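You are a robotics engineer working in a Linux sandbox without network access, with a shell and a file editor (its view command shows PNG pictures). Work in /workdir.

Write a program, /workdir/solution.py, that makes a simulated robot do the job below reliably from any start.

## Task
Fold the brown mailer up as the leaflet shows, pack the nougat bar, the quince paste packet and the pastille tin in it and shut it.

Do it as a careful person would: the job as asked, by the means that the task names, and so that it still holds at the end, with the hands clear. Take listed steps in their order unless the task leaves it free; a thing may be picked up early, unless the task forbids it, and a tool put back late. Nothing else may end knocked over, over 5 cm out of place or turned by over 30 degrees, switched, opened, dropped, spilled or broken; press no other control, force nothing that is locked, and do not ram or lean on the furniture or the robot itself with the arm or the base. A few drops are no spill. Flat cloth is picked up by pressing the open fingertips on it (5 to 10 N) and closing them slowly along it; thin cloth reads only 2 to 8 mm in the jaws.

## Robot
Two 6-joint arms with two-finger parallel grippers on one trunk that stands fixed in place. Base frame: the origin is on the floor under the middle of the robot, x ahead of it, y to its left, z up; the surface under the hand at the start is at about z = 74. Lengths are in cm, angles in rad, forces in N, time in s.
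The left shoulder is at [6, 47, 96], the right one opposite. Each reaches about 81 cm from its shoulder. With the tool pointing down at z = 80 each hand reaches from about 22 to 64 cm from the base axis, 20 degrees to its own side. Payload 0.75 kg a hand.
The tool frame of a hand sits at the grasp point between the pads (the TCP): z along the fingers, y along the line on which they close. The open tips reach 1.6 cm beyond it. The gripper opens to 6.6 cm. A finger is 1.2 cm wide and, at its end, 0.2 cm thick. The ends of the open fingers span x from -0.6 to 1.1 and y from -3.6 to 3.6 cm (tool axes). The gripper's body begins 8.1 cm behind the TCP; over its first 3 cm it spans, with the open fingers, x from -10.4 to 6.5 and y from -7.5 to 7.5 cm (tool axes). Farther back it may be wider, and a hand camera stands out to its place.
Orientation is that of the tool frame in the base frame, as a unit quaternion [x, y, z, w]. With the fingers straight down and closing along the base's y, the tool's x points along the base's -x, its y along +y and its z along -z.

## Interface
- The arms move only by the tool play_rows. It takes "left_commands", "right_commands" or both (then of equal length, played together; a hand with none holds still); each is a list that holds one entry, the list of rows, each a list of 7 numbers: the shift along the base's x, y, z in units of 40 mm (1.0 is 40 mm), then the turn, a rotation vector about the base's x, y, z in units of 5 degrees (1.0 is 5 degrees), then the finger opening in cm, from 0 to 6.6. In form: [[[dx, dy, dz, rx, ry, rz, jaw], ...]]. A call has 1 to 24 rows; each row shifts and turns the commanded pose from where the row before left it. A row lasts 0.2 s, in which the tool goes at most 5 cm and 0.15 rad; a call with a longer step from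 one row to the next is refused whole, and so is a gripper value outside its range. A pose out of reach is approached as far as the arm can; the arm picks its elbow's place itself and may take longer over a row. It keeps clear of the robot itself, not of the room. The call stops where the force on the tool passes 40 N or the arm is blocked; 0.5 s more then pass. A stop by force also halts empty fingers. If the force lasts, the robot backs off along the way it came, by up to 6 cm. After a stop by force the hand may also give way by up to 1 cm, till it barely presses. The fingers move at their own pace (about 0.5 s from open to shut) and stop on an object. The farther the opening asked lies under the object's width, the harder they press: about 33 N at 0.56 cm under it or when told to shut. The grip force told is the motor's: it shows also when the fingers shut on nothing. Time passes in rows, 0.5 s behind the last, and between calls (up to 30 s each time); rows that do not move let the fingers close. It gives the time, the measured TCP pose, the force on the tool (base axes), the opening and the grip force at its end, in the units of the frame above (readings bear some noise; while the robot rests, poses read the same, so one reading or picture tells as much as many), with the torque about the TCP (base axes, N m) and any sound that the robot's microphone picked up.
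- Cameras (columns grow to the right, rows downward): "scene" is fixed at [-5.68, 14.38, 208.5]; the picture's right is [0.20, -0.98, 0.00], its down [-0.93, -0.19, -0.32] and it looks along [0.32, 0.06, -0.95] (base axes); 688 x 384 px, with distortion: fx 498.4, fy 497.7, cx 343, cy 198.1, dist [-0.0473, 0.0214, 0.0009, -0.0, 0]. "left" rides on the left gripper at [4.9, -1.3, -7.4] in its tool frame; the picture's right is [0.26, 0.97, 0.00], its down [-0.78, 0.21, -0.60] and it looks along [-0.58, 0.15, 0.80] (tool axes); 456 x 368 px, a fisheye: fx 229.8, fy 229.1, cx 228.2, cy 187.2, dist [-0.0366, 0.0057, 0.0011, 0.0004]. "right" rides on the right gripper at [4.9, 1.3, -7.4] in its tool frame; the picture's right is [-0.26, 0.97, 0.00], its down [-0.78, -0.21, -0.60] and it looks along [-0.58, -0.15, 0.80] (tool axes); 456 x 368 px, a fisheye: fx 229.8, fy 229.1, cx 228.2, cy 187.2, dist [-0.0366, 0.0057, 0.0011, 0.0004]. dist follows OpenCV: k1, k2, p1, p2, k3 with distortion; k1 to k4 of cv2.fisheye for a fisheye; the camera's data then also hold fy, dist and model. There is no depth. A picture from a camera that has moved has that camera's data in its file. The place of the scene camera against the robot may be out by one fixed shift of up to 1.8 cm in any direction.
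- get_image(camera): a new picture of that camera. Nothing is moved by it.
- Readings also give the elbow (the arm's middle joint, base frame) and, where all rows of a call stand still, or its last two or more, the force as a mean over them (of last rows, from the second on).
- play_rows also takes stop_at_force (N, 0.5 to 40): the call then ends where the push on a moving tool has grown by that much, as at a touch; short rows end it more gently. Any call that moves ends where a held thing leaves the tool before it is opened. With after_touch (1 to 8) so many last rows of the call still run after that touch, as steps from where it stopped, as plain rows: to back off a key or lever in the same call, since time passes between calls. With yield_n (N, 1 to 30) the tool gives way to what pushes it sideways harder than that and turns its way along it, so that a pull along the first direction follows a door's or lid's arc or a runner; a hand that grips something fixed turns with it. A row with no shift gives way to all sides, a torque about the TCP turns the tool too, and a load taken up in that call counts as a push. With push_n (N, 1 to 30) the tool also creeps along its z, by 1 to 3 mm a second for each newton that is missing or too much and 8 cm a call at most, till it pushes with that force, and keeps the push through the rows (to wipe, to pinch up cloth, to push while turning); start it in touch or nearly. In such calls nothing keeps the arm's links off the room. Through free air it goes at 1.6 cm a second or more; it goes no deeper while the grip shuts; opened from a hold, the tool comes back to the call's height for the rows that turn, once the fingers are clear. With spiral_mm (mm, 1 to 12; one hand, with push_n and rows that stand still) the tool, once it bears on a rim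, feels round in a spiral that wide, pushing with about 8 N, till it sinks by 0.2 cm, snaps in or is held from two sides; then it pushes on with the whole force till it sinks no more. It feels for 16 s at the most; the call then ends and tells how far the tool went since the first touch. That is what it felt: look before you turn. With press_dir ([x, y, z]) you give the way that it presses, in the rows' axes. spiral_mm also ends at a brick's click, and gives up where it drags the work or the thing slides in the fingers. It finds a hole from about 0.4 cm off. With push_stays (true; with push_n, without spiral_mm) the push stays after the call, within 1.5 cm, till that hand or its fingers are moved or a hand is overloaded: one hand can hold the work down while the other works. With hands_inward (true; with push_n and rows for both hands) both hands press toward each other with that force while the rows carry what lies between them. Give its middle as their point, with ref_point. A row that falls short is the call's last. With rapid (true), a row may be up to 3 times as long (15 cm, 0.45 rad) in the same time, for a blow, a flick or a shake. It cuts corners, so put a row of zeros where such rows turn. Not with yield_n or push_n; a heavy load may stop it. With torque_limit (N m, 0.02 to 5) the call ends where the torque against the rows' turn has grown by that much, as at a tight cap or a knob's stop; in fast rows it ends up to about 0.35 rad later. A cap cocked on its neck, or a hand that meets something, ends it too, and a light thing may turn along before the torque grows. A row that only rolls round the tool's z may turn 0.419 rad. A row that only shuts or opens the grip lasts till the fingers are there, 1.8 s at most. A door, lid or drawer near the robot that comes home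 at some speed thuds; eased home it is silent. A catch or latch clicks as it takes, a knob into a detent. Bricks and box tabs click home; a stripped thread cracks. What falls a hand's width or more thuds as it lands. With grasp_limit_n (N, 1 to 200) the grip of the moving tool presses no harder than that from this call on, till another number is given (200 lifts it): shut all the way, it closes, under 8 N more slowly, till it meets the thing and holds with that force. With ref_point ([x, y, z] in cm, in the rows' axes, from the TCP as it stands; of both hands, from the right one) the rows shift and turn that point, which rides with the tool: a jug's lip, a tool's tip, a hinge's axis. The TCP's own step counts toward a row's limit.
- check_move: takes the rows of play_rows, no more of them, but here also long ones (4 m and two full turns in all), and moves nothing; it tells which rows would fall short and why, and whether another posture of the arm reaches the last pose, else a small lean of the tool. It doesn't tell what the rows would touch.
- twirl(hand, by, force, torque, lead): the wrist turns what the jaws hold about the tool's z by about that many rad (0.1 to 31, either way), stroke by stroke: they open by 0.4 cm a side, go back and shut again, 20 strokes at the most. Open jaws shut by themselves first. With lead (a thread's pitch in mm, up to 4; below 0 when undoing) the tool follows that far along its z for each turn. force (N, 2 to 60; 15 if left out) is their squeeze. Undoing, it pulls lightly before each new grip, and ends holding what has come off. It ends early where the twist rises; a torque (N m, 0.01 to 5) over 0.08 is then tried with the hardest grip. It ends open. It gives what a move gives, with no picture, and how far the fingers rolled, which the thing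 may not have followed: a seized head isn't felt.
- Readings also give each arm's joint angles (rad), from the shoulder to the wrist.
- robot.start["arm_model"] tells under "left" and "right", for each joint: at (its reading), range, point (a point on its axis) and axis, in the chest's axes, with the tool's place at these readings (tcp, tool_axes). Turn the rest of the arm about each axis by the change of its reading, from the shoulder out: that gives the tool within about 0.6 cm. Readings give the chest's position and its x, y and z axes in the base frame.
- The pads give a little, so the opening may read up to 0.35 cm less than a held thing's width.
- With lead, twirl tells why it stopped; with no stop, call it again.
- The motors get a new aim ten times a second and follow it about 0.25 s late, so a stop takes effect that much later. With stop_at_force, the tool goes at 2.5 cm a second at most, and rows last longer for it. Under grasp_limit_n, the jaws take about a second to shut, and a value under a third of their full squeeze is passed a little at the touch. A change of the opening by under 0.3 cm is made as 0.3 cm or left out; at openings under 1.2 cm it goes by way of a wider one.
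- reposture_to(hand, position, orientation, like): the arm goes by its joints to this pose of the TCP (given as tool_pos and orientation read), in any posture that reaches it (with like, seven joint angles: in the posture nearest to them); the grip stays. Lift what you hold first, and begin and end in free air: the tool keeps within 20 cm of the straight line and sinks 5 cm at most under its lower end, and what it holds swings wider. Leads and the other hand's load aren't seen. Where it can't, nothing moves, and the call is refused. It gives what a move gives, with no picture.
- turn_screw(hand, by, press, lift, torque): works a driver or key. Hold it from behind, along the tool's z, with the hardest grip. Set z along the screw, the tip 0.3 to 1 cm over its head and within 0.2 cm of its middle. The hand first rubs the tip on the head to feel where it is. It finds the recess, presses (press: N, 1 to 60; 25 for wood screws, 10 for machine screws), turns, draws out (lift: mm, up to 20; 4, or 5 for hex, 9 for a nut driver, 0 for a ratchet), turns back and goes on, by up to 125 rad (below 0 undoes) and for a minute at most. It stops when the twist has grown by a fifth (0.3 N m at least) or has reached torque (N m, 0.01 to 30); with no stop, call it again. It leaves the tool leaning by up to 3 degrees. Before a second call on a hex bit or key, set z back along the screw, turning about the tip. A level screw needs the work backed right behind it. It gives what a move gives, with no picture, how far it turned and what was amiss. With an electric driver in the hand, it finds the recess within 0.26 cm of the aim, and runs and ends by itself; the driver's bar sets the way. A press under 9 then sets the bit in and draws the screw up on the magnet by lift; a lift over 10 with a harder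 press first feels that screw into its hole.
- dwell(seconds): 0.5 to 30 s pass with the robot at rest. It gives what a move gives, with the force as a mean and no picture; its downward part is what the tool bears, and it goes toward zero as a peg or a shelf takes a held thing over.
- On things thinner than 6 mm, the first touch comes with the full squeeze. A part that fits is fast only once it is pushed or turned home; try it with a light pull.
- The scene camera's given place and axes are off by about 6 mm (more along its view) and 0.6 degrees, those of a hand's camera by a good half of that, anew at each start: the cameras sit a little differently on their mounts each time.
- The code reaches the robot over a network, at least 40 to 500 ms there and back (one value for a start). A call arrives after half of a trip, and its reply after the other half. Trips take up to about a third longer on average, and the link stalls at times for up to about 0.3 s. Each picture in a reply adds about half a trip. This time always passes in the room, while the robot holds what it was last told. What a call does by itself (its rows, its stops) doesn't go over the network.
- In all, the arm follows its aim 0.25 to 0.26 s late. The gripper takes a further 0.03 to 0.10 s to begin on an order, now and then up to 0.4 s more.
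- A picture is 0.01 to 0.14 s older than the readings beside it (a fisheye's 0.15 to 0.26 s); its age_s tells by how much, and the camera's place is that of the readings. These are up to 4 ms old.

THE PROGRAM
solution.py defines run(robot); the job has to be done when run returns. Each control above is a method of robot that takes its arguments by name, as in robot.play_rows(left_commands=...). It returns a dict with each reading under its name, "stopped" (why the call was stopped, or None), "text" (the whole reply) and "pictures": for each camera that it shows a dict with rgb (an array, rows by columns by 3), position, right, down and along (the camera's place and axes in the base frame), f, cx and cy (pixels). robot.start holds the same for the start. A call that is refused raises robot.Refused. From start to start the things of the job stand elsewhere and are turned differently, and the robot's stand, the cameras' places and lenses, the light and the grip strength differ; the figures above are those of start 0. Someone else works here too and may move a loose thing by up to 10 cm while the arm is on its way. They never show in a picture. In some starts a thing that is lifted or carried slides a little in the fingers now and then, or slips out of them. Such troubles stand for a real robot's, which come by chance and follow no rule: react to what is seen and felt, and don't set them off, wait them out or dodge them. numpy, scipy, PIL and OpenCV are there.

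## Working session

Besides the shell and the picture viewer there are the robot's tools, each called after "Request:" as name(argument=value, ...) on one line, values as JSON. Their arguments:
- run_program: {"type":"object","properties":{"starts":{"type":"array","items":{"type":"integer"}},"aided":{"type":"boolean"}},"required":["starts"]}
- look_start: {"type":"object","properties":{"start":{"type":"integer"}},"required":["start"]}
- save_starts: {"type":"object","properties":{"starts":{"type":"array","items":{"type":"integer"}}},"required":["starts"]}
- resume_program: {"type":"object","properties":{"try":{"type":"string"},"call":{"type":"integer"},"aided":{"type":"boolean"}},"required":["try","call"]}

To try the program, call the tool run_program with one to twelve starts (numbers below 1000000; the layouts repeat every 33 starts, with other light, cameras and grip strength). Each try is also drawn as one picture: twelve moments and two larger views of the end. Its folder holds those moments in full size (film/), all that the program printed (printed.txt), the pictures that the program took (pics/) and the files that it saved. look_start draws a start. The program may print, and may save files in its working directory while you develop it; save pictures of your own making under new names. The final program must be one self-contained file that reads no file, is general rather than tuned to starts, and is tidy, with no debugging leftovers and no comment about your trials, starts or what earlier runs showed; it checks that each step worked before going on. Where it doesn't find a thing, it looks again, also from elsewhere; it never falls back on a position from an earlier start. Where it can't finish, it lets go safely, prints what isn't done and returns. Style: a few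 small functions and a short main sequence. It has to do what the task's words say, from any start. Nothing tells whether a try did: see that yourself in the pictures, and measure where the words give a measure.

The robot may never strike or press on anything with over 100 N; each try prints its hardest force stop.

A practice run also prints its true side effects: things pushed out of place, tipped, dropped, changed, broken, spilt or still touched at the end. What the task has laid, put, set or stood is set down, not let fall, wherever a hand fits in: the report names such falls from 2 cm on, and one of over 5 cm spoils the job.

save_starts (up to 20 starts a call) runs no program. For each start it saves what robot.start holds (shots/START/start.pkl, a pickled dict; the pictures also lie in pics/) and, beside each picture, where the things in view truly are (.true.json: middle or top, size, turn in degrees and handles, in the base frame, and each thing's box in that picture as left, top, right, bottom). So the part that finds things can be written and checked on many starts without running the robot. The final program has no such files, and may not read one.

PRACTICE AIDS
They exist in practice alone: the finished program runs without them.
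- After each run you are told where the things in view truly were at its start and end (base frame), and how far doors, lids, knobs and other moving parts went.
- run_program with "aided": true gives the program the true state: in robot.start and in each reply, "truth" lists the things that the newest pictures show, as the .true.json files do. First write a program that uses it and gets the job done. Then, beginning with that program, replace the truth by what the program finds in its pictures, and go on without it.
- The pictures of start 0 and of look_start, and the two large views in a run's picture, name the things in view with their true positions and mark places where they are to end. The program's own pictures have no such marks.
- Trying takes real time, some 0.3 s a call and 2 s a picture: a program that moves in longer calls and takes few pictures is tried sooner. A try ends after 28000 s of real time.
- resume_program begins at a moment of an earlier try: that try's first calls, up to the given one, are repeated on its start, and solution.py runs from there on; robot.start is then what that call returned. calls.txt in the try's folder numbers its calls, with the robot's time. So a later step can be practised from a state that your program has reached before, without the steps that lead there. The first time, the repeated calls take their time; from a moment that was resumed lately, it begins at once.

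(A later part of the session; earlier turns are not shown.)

```bash
cd /workdir; ls; cat parts; wc -l motion.py vision.py hands.py steps.py dev.py exp.py
```

```text
build.py
cam.py
comp.py
dev.py
exp.py
exp2.py
exp_.py
exp_main.py
fake.py
fing.py
fing2.py
fing3.py
fitfric.py
fitk.py
hands.py
jt.py
kin.py
l.sh
lg.sh
lib0.py
loc.py
log.txt
mk.py
mont.py
motion.py
old
parts
pics
pnp.py
prim.py
rp.py
rq.py
runs
shots
sim.py
solution.py
start0
steps.py
sv.py
tmp
top.py
tr.py
vision.py
vt.py
vt2.py
motion.py vision.py hands.py steps.py dev.py exp.py
  237 motion.py
  284 vision.py
  137 hands.py
  581 steps.py
   72 dev.py
   30 exp.py
 1341 total
```

```bash
cd /workdir; cat motion.py
```

```text
import re
from contextlib import suppress
from itertools import zip_longest

import numpy as np
import cv2
from scipy.optimize import least_squares
from scipy.spatial.transform import Rotation as Rot

X, Y, Z = np.eye(3)
HANDS = ('left', 'right')
JOINTS = [0, 1, 3, 4, 5, 6]                 # the readings list one joint that is fixed
TIP = np.array([0.4, 0.0, 1.55])            # middle of the fingers' ends, in tool axes
SLACK = np.array([0.003, 0.016, 0.008, 0.002, 0.005, 0.002])   # lag of each joint by friction, rad
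STIFF = np.array([350, 265, 227, 60, 60, 30]) * 100            # of each joint, N cm per rad
BULK = np.array([(-0.8, 7.5, -9.7), (-0.8, -7.5, -9.7), (-10.8, 0, -9.7), (6.1, 0, -9.7)])   # the gripper's body, from TIP
STAND = (17.5, 83.8)                        # how far ahead and how high the robot's stand reaches


class Failed(Exception):
    pass


def unit(v):
    return np.asarray(v, float) / np.linalg.norm(v)


def turn(axis, deg):
    return cv2.Rodrigues(unit(axis) * np.radians(deg))[0]


def frame(z, y):
    z = unit(z)
    y = unit(y - z * np.dot(y, z))
    return np.column_stack([np.cross(y, z), y, z])


def rotvec(R):
    return Rot.from_matrix(R).as_rotvec()


class Arm:
    """Kinematics of one arm, and what it was last told."""

    def __init__(self, start, hand):
        model, chest = start['arm_model'][hand], np.array(start['chest position'])
        self.q0 = np.array(model['at'])[JOINTS]
        self.range = np.array(model['range'])[JOINTS]
        self.points = np.array(model['point'])[JOINTS] + chest
        self.axes = np.array([unit(model['axis'][j]) for j in JOINTS])
        self.cross = [np.cross(np.eye(3), a) for a in self.axes]
        self.R0 = Rot.from_matrix(np.array(model['tool_axes']).T).as_matrix()
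        self.tip0 = np.array(model['tcp']) + chest + self.R0 @ TIP
        self.hand = hand
        self.zero = np.zeros(6)             # true joint angles less their readings
        self.read(start)
        self.forget()

    def read(self, reply):
        R = Rot.from_quat(reply[self.hand + '_orientation']).as_matrix()
        q = np.array(reply[self.hand + '_joint angles'])[JOINTS]
        self.q = self.ik(reply[self.hand + '_tool_pos'] + R @ TIP, R, q)[0] if abs(q[4]) > 0.3 else q
        self.opening = reply[self.hand + '_opening']
        self.force = np.array(reply[self.hand + '_force'])

    def fk(self, q):
        R, t, points, axes = np.eye(3), np.zeros(3), [], []
        for a, K, p, d in zip(self.axes, self.cross, self.points, q - self.q0):
            points.append(R @ p + t)
            axes.append(R @ a)
            step = np.eye(3) + np.sin(d) * K + (1 - np.cos(d)) * K @ K
            t, R = t + R @ (p - step @ p), R @ step
        tip, axes = R @ self.tip0 + t, np.array(axes)
        return tip, R @ self.R0, np.vstack([np.cross(axes, tip - np.array(points)).T, axes.T])

    def ik(self, tip, R, q):
        for _ in range(60):
            p, S, J = self.fk(q)
            miss = np.r_[tip - p, 20 * rotvec(R @ S.T)]
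            if np.abs(miss).max() < 2e-3:
                break
            J[3:] *= 20
            d = np.linalg.solve(J.T @ J + 0.05 * np.eye(6), J.T @ miss)
            q = q + d * min(1, 0.3 / np.abs(d).max())
        return q, np.abs(miss).max()

    def posture(self, tip, R):
        """Joint angles for a pose, with the wrist bent the usual way; None if it is out of reach."""
        for roll, spin in ((0, 0), (0, 2), (0, -2), (1.5, -1), (-1.5, 1)):
            q, miss = self.ik(tip, R, np.array([0.8 if self.hand == 'right' else -0.8, 0.5, 1.3, roll, 1.2, spin]))
            if q[4] < 0:
                q = q * [1, 1, 1, 1, -1, 1] + [0, 0, 0, np.pi, 0, np.pi]
            q = (q + np.pi) % (2 * np.pi) - np.pi
            if miss < 0.1 and self.allows(q, 0.03):
                return q
        return None

    def fits(self, tip, R):
        """Whether a pose is within reach, off the wrist's dead point and clear of the robot's stand."""
        if any(x < STAND[0] - 3 * (z > STAND[1]) for x, _, z in tip + BULK @ R.T):
            return False
        q = self.posture(tip, R)
        return q is not None and q[4] > 0.25 and self.allows(q, 0.07)

    def allows(self, q, margin=0):
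        return np.all(q - self.zero > self.range[:, 0] + margin) and np.all(q - self.zero < self.range[:, 1] - margin)

    def pose(self):
        return self.fk(self.q + self.zero)[:2]

    def forget(self):
        """Take the command to lie where the arm is, as it does at the start and after a stop."""
        self.told = self.goal = self.turned = self.q    # the command, the same less friction, and where it last turned
        self.way = np.zeros(6)
        self.aim = (*self.pose(), min(6.6, self.opening), np.zeros(3))

    def settle(self):
        """In free air the readings tell where the command lies."""
        sliding = np.abs(self.goal - self.turned) > 0.01
        self.told = self.q + np.where(sliding, SLACK * self.way, np.clip(self.told - self.q, -SLACK, SLACK))
        self.goal = self.q

    def solve(self, poses):
        """Joint readings for these true poses, plus what the soft joints give under each push."""
        q, goals = self.q + self.zero, []
        for tip, R, _, push in poses:
            q, miss = self.ik(tip, R, q)
            if miss > 0.3 or not self.allows(q):
                raise Failed(f'the {self.hand} hand cannot reach {np.round(tip)} {miss:.1f} {q.round(2)}')
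            goals.append(q - self.zero + push @ self.fk(q)[2][:3] / STIFF)
        return goals

    def rows(self, goals, poses):
        """Rows that lead the rubbing joints through these goals."""
        rows, (p0, R0, _) = [], self.fk(self.told)
        for goal, pose in zip(goals, poses):
            change = goal - self.goal
            moved = (np.abs(change) > 0.003) | (change * self.way > 0)
            self.turned = np.where(moved & (change * self.way <= 0), self.goal, self.turned)
            self.way, self.goal = np.where(moved, np.sign(change), self.way), np.where(moved, goal, self.goal)
            self.told, self.aim = goal + SLACK * self.way, pose
            p, R, _ = self.fk(self.told)
            shift, spin = (p - R @ TIP) - (p0 - R0 @ TIP), rotvec(R @ R0.T)
            cut = min(1, 4.9 / (np.linalg.norm(shift) + 1e-9), 0.148 / (np.linalg.norm(spin) + 1e-9))
            rows.append([float(v) for v in (*shift * cut / 4, *np.degrees(spin) * cut / 5, np.clip(pose[2], 0, 6.6))])
            R1 = Rot.from_rotvec(spin * cut).as_matrix() @ R0
            p0, R0 = p0 - R0 @ TIP + shift * cut + R1 @ TIP, R1
        self.told = self.ik(p0, R0, self.told)[0]
        return rows


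def spread(paths, step, angle):
    """Cut the hands' paths into common steps."""
    n = max(map(len, paths.values()))
    paths = {h: p + [p[-1]] * (n - len(p)) for h, p in paths.items()}
    out = {h: [] for h in paths}
    for k in range(1, n):
        legs = {h: (p[k - 1], p[k], rotvec(p[k][1] @ p[k - 1][1].T)) for h, p in paths.items()}
        size = max(max(np.linalg.norm(b[0] - a[0]) / step, np.linalg.norm(w) / angle, np.linalg.norm(b[3] - a[3]) / 6)
                   for a, b, w in legs.values())
        for t in np.linspace(0, 1, 1 + max(1, int(size + 0.999)))[1:]:
            for h, (a, b, w) in legs.items():
                tip, jaw, push = (a[i] + (b[i] - a[i]) * t for i in (0, 2, 3))
                out[h].append((tip, Rot.from_rotvec(w * t).as_matrix() @ a[1], jaw, push))
    return out


class Body:
    """Both arms, moved by the true poses of their fingertips."""

    def __init__(self, robot):
        self.robot = robot
        self.arm = {h: Arm(robot.start, h) for h in HANDS}
        self.heard = ''

    def note(self, reply):
        for arm in self.arm.values():
            arm.read(reply)
        self.heard += reply['text']

    def move(self, paths, step=2.5, angle=0.11, rest=0, free=False, may_stop=False, **options):
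        """Take each hand through its waypoints (tip, R, jaw, push); None or a missing item stays as it was."""
        full = {h: [self.arm[h].aim] for h in paths}
        for h, path in paths.items():
            for point in path:
                full[h].append(tuple(a if b is None else b for a, b in zip_longest(full[h][-1], point)))
        poses = {h: p + p[-1:] * rest for h, p in spread(full, step, angle).items()}
        goals = {h: self.arm[h].solve(p) for h, p in poses.items()}
        k = 0
        while k < len(next(iter(poses.values()))):
            rows = {h + '_commands': [self.arm[h].rows(goals[h][k:k + 24], poses[h][k:k + 24])] for h in paths}
            reply = self.robot.play_rows(**rows, **options)
            self.note(reply)
            stop = reply['stopped'] or 'out of reach' * ('out of reach' in reply['text'])
            if stop:
                self.regain(paths, HANDS if reply['stopped'] else paths)
            if stop: print('  STOP', stop[:90])  #dev
            if slip := re.search(r'row (\d+).*left the tool', stop):    # card slides through the fingers all the time
                k += int(slip[1])
            elif not stop:
                k += 24
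            elif may_stop:
                return
            else:
                raise Failed(f'a move was stopped: {stop}')
        for h in paths if free else ():
            self.arm[h].settle()

    def regain(self, moving, cancelled):
        """A stop cancels the commands of both hands: give an idle hand its push back."""
        pushes = {h: [self.arm[h].aim] for h in cancelled if h not in moving and self.arm[h].aim[3].any()}
        for hand in cancelled:
            self.arm[hand].forget()
        if pushes:
            self.move(pushes, may_stop=True)

    def grip(self, hand, jaw, **options):
        """Move the fingers alone. With the wrist bent under a load the robot reports a stop, which does no harm."""
        self.move({hand: [(None, None, jaw)]}, may_stop=True, **options)
        self.arm[hand].aim = (*self.arm[hand].aim[:2], jaw, self.arm[hand].aim[3])

    def travel(self, paths, **options):
        """A quick move through free air."""
        self.move({h: self.swing(h, *path[0][:3]) + path[1:] for h, path in paths.items()},
                  step=4, angle=0.14, rest=1, free=True, **options)

    def swing(self, hand, tip, R, jaw):
        """Waypoints to a pose by way of the joints, so that the wrist turns the way it can."""
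        arm = self.arm[hand]
        q0, q1 = arm.q + arm.zero, arm.posture(tip, R)
        if q1 is None:
            raise Failed(f'the {hand} hand cannot reach {np.round(tip)}')
        path = []
        for t in np.linspace(0, 1, int(np.abs(q1 - q0).max() / 0.1) + 2)[1:]:
            p, S, _ = arm.fk(q0 + t * (q1 - q0))
            path.append((np.r_[p[:2], max(p[2], arm.aim[0][2] * (1 - t) + tip[2] * t)], S, jaw))
        return path
```

```bash
cd /workdir; cat vision.py hands.py
```

```text
TABLE = 74.0
CARD = 0.27
THICK = 1.6                                 # of all three goods
GOODS = {                                   # length, width, range of hue, least saturation
    'pastille tin': (7.2, 4.8, (240, 290), 0.22),
    'quince paste packet': (8.5, 4.5, (5, 29), 0.36),
    'nougat bar': (11, 3.6, (40, 66), 0.45)}
CELL = 0.2
GRID = np.stack(np.meshgrid(np.arange(6, 86, CELL), np.arange(-64, 72, CELL), [0.0]), -1)[:, :, 0]


def panels():
    """The blank's panels as (parent, outline), in cm with u to the right and v toward the lid.

    Outlines run anticlockwise and begin with their crease."""
    found = {
        'base': (None, [(-9.33, -5.65), (9.33, -5.65), (9.33, 5.65), (-9.33, 5.65)]),
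        'front': ('base', [(9, -5.65), (-9, -5.65), (-9, -12.1), (9, -12.1)]),
        'back': ('base', [(-9, 5.65), (9, 5.65), (9, 12.14), (-9, 12.14)]),
        'lid': ('back', [(-8.25, 12.14), (8.25, 12.14), (8.25, 23.1), (-8.25, 23.1)]),
        'tuck': ('lid', [(-7.85, 23.1), (7.85, 23.1), (7.75, 27.6), (7.1, 28.7), (5.9, 29.15), (-5.9, 29.15),
                         (-7.1, 28.7), (-7.75, 27.6)])}
    ear = [(9, 12.0), (9, 6.0), (14.35, 6.05), (14.35, 10.35), (12.2, 11.7)]
    half = {
        'outer': ('base', [(9.33, 5.8), (9.33, -5.8), (15.84, -5.8), (15.84, 5.8)]),
        'top': ('outer', [(15.84, 5.45), (15.84, -5.45), (16.5, -5.45), (16.5, 5.45)]),
        'inner': ('top', [(16.5, 5.4), (16.5, -5.4), (22.92, -5.1), (22.92, 5.1)]),
        'front ear': ('front', [(u, -v) for u, v in ear[1::-1] + ear[:1:-1]]),
        'back ear': ('back', ear),
        'wing': ('lid', [(8.25, 22.65), (8.25, 12.55), (9.5, 12.7), (10.6, 13.3), (11.9, 14.3), (13, 15.7),
                         (13.9, 17.1), (13.9, 20.6)])}
    for name, (parent, outline) in half.items():
        mirrored = [(-u, v) for u, v in outline[1::-1] + outline[:1:-1]]
        for side, points in (('right ', outline), ('left ', mirrored)):
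            found[side + name] = (side + parent if parent in half else parent, points)
    return {name: (parent, np.array(points, float)) for name, (parent, points) in found.items()}


PANELS = panels()
CREASES = list(PANELS)[1:]


def rim(outline, gap=0.5):
    """Points along an outline, with the outward normal at each."""
    points, normals = [], []
    for a, b in zip(outline, np.roll(outline, -1, 0)):
        n = max(1, int(np.linalg.norm(b - a) / gap))
        t = unit(b - a)
        points += [(*(a + (b - a) * (k + 0.5) / n), 0) for k in range(n)]
        normals += [(t[1], -t[0], 0)] * n
    return np.array(points), np.array(normals)


RIMS = {name: rim(outline) for name, (_, outline) in PANELS.items()}


def fold(x):
    """Where each panel lies, as (R, t) for points of the flat blank, given the pose and the creases in x."""
    u, v, z, yaw = x['pose']
    place = {'base': (turn(Z, yaw), np.array([u, v, z]))}
    for name in CREASES:
        parent, outline = PANELS[name]
        R, t = place[parent]
        hinge, bend = np.array([*outline[0], CARD / 2]), turn([*(outline[1] - outline[0]), 0], x[name])
        place[name] = R @ bend, t + R @ (hinge - bend @ hinge)
    return place


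def cast(place, eye, points):
    """The first panel on the way from the eye to each point: how far (1 is at the point), and its normal."""
    near, normal = np.full(len(points), np.inf), np.zeros((len(points), 3))
    for name, (R, t) in place.items():
        outline = PANELS[name][1]
        origin, rays = (eye - t) @ R, (points - eye) @ R
        far = (CARD / 2 - origin[2]) / (rays[:, 2] + 1e-12)
        hits = origin[:2] + rays[:, :2] * far[:, None]
        edges = np.roll(outline, -1, 0) - outline
        inward = np.c_[-edges[:, 1], edges[:, 0]] / np.linalg.norm(edges, axis=1)[:, None]
        first = np.all(hits @ inward.T > (outline * inward).sum(1) - 0.12, axis=1) & (far > 0) & (far < near)
        near[first], normal[first] = far[first], R[:, 2]
    return near, normal


def grey(picture):
    """The colour that grey things have in this camera."""
    pixels = np.asarray(picture['rgb'], np.float32)[::3, ::3].reshape(-1, 3)
    pixels = pixels[(pixels.min(1) > 45) & (pixels.max(1) < 250)]
    tints, tint = np.log(pixels / pixels[:, 1:2]), np.zeros(3, np.float32)
    for width in (0.25, 0.15, 0.1, 0.06, 0.06):
        tint = np.median(tints[np.abs(tints - tint).max(1) < width], 0)
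    return np.exp(tint)


class View:
    """One picture, with the readings that place its camera."""

    def __init__(self, name, picture, arm=None, tint=1):
        self.name, self.data, self.arm = name, picture, arm
        self.at = np.array(picture['position'], float)
        self.axes = np.array([picture[k] for k in ('right', 'down', 'along')], float).T
        self.rgb = cv2.GaussianBlur(np.asarray(picture['rgb'], np.float32) / tint, (0, 0), 0.7)
        self.light = self.rgb.mean(-1)
        self.warm = (self.rgb[..., 0] - self.rgb[..., 2]) / (self.rgb.sum(-1) + 15)
        if arm:
            self.q, self.opening = arm.q, arm.opening
            tip, R, _ = arm.fk(arm.q)
            self.at, self.axes = (self.at - tip) @ R, R.T @ self.axes

    def camera(self, x):
        """The camera's place and axes in the base frame."""
        if not self.arm:
            return self.at + x['scene'][:3], Rot.from_rotvec(x['scene'][3:]).as_matrix() @ self.axes
        tip, R, _ = self.arm.fk(self.q + x[self.name + ' joints'])
        return tip + R @ (self.at + x[self.name + ' mount']), R @ self.axes

    def project(self, camera, points):
        a, b, depth = np.moveaxis((points - camera[0]) @ camera[1], -1, 0)
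        k = self.data['dist']
        if self.data['model'] == 'fisheye':
            r = np.hypot(a, b) + 1e-9
            t = np.arctan2(r, depth)
            scale = t * np.polyval([k[3], k[2], k[1], k[0], 1], t * t) / r
            a, b = a * scale, b * scale
        else:
            a, b = a / depth, b / depth
            r2 = a * a + b * b
            scale = np.polyval([k[4], k[1], k[0], 1], r2)
            a, b = (a * scale + 2 * k[2] * a * b + k[3] * (r2 + 2 * a * a),
                    b * scale + 2 * k[3] * a * b + k[2] * (r2 + 2 * b * b))
        return np.stack([a * self.data['f'] + self.data['cx'], b * self.data['fy'] + self.data['cy']], -1)

    def overhead(self, x, z):
        """Hue, saturation and value of the level z, on the cells of GRID; black where it is out of sight."""
        camera, points = self.camera(x), GRID + z * Z
        pixels = self.project(camera, points).astype(np.float32)
        sight = points - camera[0]
        pixels[sight @ camera[1][:, 2] < 0.5 * np.linalg.norm(sight, axis=-1)] = -9
        return cv2.cvtColor(cv2.remap(self.rgb / 255, pixels, None, cv2.INTER_LINEAR), cv2.COLOR_RGB2HSV)

    def across(self, camera, points, along, outward):
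        """The pixels of points on an edge, and the edge's outward normal in the picture."""
        pixels = self.project(camera, points)
        t = self.project(camera, points + 0.05 * along) - pixels
        normal = t[:, ::-1] * [1, -1] / (np.linalg.norm(t, axis=1)[:, None] + 1e-9)
        out = ((self.project(camera, points + 0.05 * outward) - pixels) * normal).sum(1)
        return pixels, normal * np.where(out < 0, -1, 1)[:, None]

    def profiles(self, image, pixels, normal, reach):
        """The image just inside and just outside of each place up to `reach` pixels across an edge."""
        steps = np.arange(-reach - 1.5, reach + 1.6, 0.5)
        grid = (pixels[:, None] + normal[:, None] * steps[:, None]).astype(np.float32)
        values = cv2.remap(image, grid[..., 0], grid[..., 1], cv2.INTER_LINEAR)
        return steps[3:-3], values[:, :-6], values[:, 6:]


def find_good(view, x, name):
    """A good's middle, its turn, and by how much its outline is off the true size; None if it doesn't show."""
    length, width, hues, least = GOODS[name]
    masks = [cv2.morphologyEx(cv2.inRange(view.overhead(x, z), (hues[0], least, 0.12), (hues[1], 1, 2)),
                              cv2.MORPH_CLOSE, np.ones((5, 5))) for z in (TABLE, TABLE + THICK)]
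    mask = cv2.morphologyEx(masks[0] & masks[1], cv2.MORPH_OPEN, np.ones((4, 4)))
    found = []
    for outline in cv2.findContours(mask, cv2.RETR_EXTERNAL, cv2.CHAIN_APPROX_SIMPLE)[0]:
        middle, size, yaw = cv2.minAreaRect(outline)
        off = CELL * (np.sort(size) + 1) - (width, length)
        if cv2.contourArea(outline) * CELL ** 2 > 0.25 * length * width and off.max() < 2.5:
            found.append((GRID[0, 0] + CELL * np.array([*middle, 0]), yaw + 90 * (size[1] > size[0]), np.abs(off).max()))
    return min(found, key=lambda f: f[2], default=None)


def find_blank(views, x):
    """The pose at which the flat blank covers the most brown and the least bare table."""
    votes = 0
    for view in views:
        hue, saturation, value = np.moveaxis(view.overhead(x, TABLE), -1, 0)
        votes += (value > 0.22) * np.where((abs(hue - 34) < 7) & (abs(saturation - 0.36) < 0.15), 1, -1.0 * (value > 0.33))
    votes, cell, best = cv2.resize(np.float32(votes), None, fx=0.25, fy=0.25, interpolation=cv2.INTER_AREA), 4 * CELL, []
    for yaw in range(-180, 180, 4):
        stamp = np.zeros((81, 81), np.float32)
        for _, outline in PANELS.values():
            cv2.fillConvexPoly(stamp, np.int32(np.round(outline @ turn(Z, yaw)[:2, :2].T / cell + 40)), 1)
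        _, score, _, cells = cv2.minMaxLoc(cv2.filter2D(votes, -1, stamp, borderType=cv2.BORDER_CONSTANT))
        best.append((score, *(GRID[0, 0, :2] + cell * (np.array(cells) + 0.375)), TABLE, yaw))
    return np.array(max(best)[1:])


def finger_edges(opening):
    """Points on the outline of the two fingers' ends from TIP, the way along it and the way out of it."""
    found = []
    for s in (-1, 1):
        near, far = (np.array([x, s * (opening / 2 - 0.07), 1.35]) - TIP for x in (0.98, -0.04))
        for p, along, out, span in ((far, near - far, (0, -s, 1), np.linspace(0.2, 0.8, 7)),
                                    (near, (0.18, s * 0.5, -1), (1, s, 0), np.linspace(0.3, 3, 9)),
                                    (far, (-0.35, s * 0.09, -1), (-1, -s, 0), np.linspace(0.3, 3, 9))):
            found += [(p + np.array(along) * t, along, out) for t in span]
    return np.array(found, float).transpose(1, 0, 2)


def camera_mount(views):
    """How far a hand's camera sits off its stated place, from where the open fingers show."""
    shift = np.zeros(3)
    for reach in (24, 16, 10, 5, 3):
        found = []
        for view in views:
            points, along, out = finger_edges(view.opening)
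            pixels, normal = view.across((view.at + shift, view.axes), points, along, out)
            steps, inside, outside = view.profiles(view.light, pixels, normal, reach)
            step = (outside - inside) / (outside + inside + 60)
            good = step.max(1) > 0.05
            found.append((view, points[good], (pixels + normal * steps[step.argmax(1), None])[good], normal[good]))

        def misses(s):
            return np.concatenate([((v.project((v.at + s, v.axes), p) - seen) * n).sum(1) for v, p, seen, n in found] + [s])
        shift = least_squares(misses, shift, loss='cauchy', f_scale=max(0.6, reach / 5)).x
    return shift


def card_edges(view, x, reach, names=PANELS):
    """Match the panels' edges that should show with steps of colour or shade in the picture.

    Gives for each edge point its panel, its place on the blank, the matched pixel, the normal there and a weight."""
    place, camera = fold(x), view.camera(x)
    which = np.concatenate([[list(PANELS).index(n)] * len(RIMS[n][0]) for n in names])
    flat, out = (np.vstack([RIMS[n][k] for n in names]) for k in (0, 1))
    R, t = (np.array([place[n][k] for n in PANELS])[which] for k in (0, 1))
    out, face = np.einsum('nij,nj->ni', R, out), R[:, :, 2]
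    sight = np.einsum('nij,nj->ni', R, flat) + t - camera[0]
    flat[:, 2] = CARD * (((sight * out).sum(1) > 0) == ((sight * face).sum(1) < 0))
    points = np.einsum('nij,nj->ni', R, flat) + t
    along, distance = np.cross(face, out), np.linalg.norm(sight, axis=1)
    aside = np.cross(sight, along)
    aside *= (np.sign((aside * out).sum(1)) / np.linalg.norm(aside, axis=1))[:, None]
    pixels, normal = view.across(camera, points, along, aside)
    behind, other = cast(place, camera[0], points + aside * 0.4)
    hidden = (1 - cast(place, camera[0], points + aside * 0.2)[0]) * distance > 0.8
    free, stepped = np.isinf(behind), np.abs((other * face).sum(1)) < 0.87
    steps, inside, outside = view.profiles(view.warm, pixels, normal, reach)
    _, lit, beyond = view.profiles(view.light, pixels, normal, reach)
    card = (inside > 0.07) & (inside < 0.33) & (lit > 25)
    colour = (inside - outside) / 0.05 * (outside < 0.11) * (beyond > 0.62 * lit)
    shade = np.abs(lit - beyond) / (lit + beyond + 10) / 0.04 * (outside > 0.07) * (outside < 0.33)
    score = np.where(free[:, None], colour, shade) * card
    best = (np.minimum(score, 4 + 0.1 * score) * (1 - 0.3 * (steps / reach) ** 2)).argmax(1)
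    shown = ~hidden & (free | stepped) & (view.profiles(view.light, pixels, normal, 0)[1][:, 0] > 12)
    weight = (score[np.arange(len(best)), best] > 1) * np.where(free, 1, 0.4)
    return [a[shown] for a in (which, flat, pixels + normal * steps[best, None], normal, weight)]


def fit(views, x, spread, reaches=(14, 8, 4, 2.5)):
    """Adjust the entries of x that `spread` names, with their uncertainties, till the model lies on the pictures.

    Gives the new x and the number of edge points that agree with it."""
    sizes = np.cumsum([np.size(x[k]) for k in spread])[:-1]
    scale = np.concatenate([np.broadcast_to(s, np.size(x[k])) for k, s in spread.items()])

    def state(d):
        return {**x, **{k: x[k] + part.reshape(np.shape(x[k])) for k, part in zip(spread, np.split(d * scale, sizes))}}

    def misses(d):
        y = state(d)
        place = fold(y)
        R, t = (np.array([place[n][k] for n in PANELS]) for k in (0, 1))
        return np.concatenate([((view.project(view.camera(y), np.einsum('nij,nj->ni', R[which], flat) + t[which])
                                 - seen) * normal).sum(1) for view, (which, flat, seen, normal, _) in found])

    d = np.zeros(len(scale))
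    for reach in reaches:
        found = [(view, card_edges(view, state(d), reach)) for view in views]
        weight = np.concatenate([edges[4] for _, edges in found])
        miss = misses(d)
        J = np.array([(misses(d + step) - miss) / 0.01 for step in np.eye(len(d)) * 0.01]).T
        start, width = d, reach
        for _ in range(12):
            width = max(0.8, reach / 6, width * 0.7)
            trust = 0.15 * weight / (1 + ((miss + J @ (d - start)) / width) ** 2) ** 2 / width
            d = np.linalg.solve(J.T * trust @ J + np.eye(len(d)), J.T * trust @ (J @ start - miss))
    return state(d), int(((np.abs(misses(d)) < 1.5) & (weight > 0)).sum())


def unknown():
    x = {name: 0.0 for name in CREASES}
    for hand in HANDS:
        x.update({hand + ' joints': np.zeros(6), hand + ' mount': np.zeros(3)})
    return {**x, 'scene': np.zeros(6), 'pose': np.array([0, 0, TABLE, 0.0])}
SIDE = {'left': -1, 'right': 1}
OTHER = {'left': 'right', 'right': 'left'}
FIRST = np.array([31.5, -0.3, TABLE, -98])  # poses of the mailer at which both hands reach what they work on
SECOND = np.array([38.7, 1, TABLE, -93])
THIRD = np.array([33.5, -0.5, TABLE, -90])
WATCH = np.array([18.5, -1, 15])            # where a hand waits, in the mailer's frame


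def tool(lean, tilt, eye=-Y):
    """Tool axes: the fingers lean `tilt` degrees off the vertical toward `lean`, the camera is on the side `eye`."""
    z = unit([*lean, 0]) * np.sin(np.radians(tilt)) - Z * np.cos(np.radians(tilt))
    return frame(z, np.cross(z, eye))


def polar(r, deg):
    return r * np.array([np.cos(np.radians(deg)), np.sin(np.radians(deg))])


def apart(p, q):
    return np.hypot(p[0] - q[0], p[1] - q[1])


def finger(point, R, jaw, side):
    """The waypoint that puts the tip of the finger toward `side` on a point."""
    return np.asarray(point, float) - R[:, 1] * np.sign(R[:, 1] @ side) * jaw / 2, R, jaw


class Hands(Body):
    """Moves in the mailer's frame. Points are given for the right hand, and mirrored for the left."""

    def __init__(self, robot):
        super().__init__(robot)
        self.x, self.latched, self.again = unknown(), [], 0
        self.tint = {camera: grey(picture) for camera, picture in robot.start['pictures'].items()}

    def axes(self, hand):
        return turn(Z, self.x['pose'][3]) * [SIDE[hand], 1, 1]

    def at(self, hand):
        return (self.arm[hand].pose()[0] - self.x['pose'][:3]) @ self.axes(hand)

    def aim(self, hand):
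        return (self.arm[hand].aim[0] - self.x['pose'][:3]) @ self.axes(hand)

    def placed(self, hand, path):
        B, out = self.axes(hand), []
        for p, R, jaw, push in (tuple(w) + (None,) * (4 - len(w)) for w in path):
            out.append((None if p is None else self.x['pose'][:3] + B @ p,
                        None if R is None else B @ R * [1, SIDE[hand], 1], jaw, None if push is None else B @ push))
        return out

    def go(self, hand, *path, **how):
        self.move({hand: self.placed(hand, path)}, **how)

    def fly(self, hand, *path):
        self.travel({hand: self.placed(hand, path)})

    def wait(self, seconds):
        self.note(self.robot.dwell(seconds=seconds))

    def view(self, camera):
        return View(camera, self.picture(camera), self.arm.get(camera), self.tint[camera])

    def picture(self, camera):
        reply = self.robot.get_image(camera=camera)
        self.heard += reply['text']
        return reply['pictures'][camera]

    def look(self, *hands, now={}):
        """Find the mailer again: roughly from above, then closely with these hands' cameras."""
        views = [self.view(c) for c in ('scene', *hands)]
        self.x, _ = fit(views[:1], self.x, {'pose': [2, 2, 0.001, 6]}, (12, 7, 4, 2.5))
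        self.x, support = fit(views, self.x, {'pose': [0.5, 0.5, 0.001, 1.5]}, (8, 4, 2.5))
        return support

    def calibrate(self):
        """Find the flat blank, and from pictures of it the offsets of the joints and the cameras."""
        views, self.x['pose'] = [], FIRST
        for point, R in (((13, -3, 12), tool((-1, 0), 5)), ((17, 6, 7), tool((-1, 0), 40)),
                         ((14, 0, 10), tool((-1, 0.5), 15, (1, 0, 0)))):
            self.travel({h: self.placed(h, [(point, R, 6.6)]) for h in HANDS})
            views += [self.view(h) for h in HANDS]
        for hand in HANDS:
            self.x[hand + ' mount'] = camera_mount([v for v in views if v.name == hand])
        above = self.view('scene')
        self.x['pose'] = find_blank(views + [above], self.x)
        self.x, support = fit(views, self.x, {'pose': [2, 2, 0.001, 4], 'left joints': 0.03, 'right joints': 0.03},
                              (30, 20, 12, 6, 3, 2.5))
        for hand, arm in self.arm.items():
            arm.zero = self.x[hand + ' joints']
            arm.aim = arm.pose() + arm.aim[2:]
        self.x, _ = fit([above], self.x, {'scene': [1.3, 1.3, 1.3, 0.01, 0.01, 0.01]}, (16, 10, 6, 3, 2.5))
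        return support

    def hold(self, hand, u, v, R, force=18):
        """Press the card on the table with the shut fingers, and keep it so."""
        self.fly(hand, ((u, v, 10), R, 0), ((u, v, 3),))
        self.go(hand, ((u, v, 0.4),), (None, None, None, -force * Z), step=1.2)

    def holds(self, hand):
        return self.arm[hand].aim[3].any()

    def check_pinch(self, hand, what, least=0.1):
        if not least < self.arm[hand].opening < 1.6:
            raise Failed(f'the {hand} hand has not got the {what}')

    def let_go(self, hand, jaw=4):
        """Open a pinch and draw the fingers off along themselves."""
        self.go(hand, (None, None, None, 0 * Z), may_stop=True)
        self.grip(hand, jaw, grasp_limit_n=200, rest=1)
        tip, R = self.arm[hand].aim[:2]
        self.move({hand: [(tip - 8 * R[:, 2],)]}, free=True)

    def back_off(self):
        """Free both hands from whatever they were at."""
        for hand, arm in self.arm.items():
            with suppress(Failed):
                if arm.opening < 6 or self.at(hand)[2] < 12:
                    self.let_go(hand, min(6.6, arm.opening + 2.5 * (arm.opening > 0.1)))

    def away(self, *hands):
        """Lift hands off the work, and take them to their own sides, from where their cameras see the mailer."""
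        lifts = {}
        for hand in hands:
            u, v, z = self.aim(hand)
            if z < 13 or self.holds(hand):
                lifts[hand] = self.placed(hand, [(None, None, None, 0 * Z), ((u + 0.3, v, z + 1.5),), ((u + 2, v, max(z + 2, 14)),)])
        with suppress(Failed):
            if lifts:
                self.move(lifts, free=True)
        paths = {h: self.placed(h, [(WATCH, tool((-1, 0), 22), 6.6)]) for h in hands if np.linalg.norm(self.aim(h) - WATCH) > 2}
        if paths:
            self.travel(paths)

    def aside(self, hand):
        """Take a hand high up to its own side, where it is in nobody's way."""
        self.travel({hand: [(np.array([34, -SIDE[hand] * 36, TABLE + 24]), tool((0, SIDE[hand]), 8, X), 6.6)]})
```

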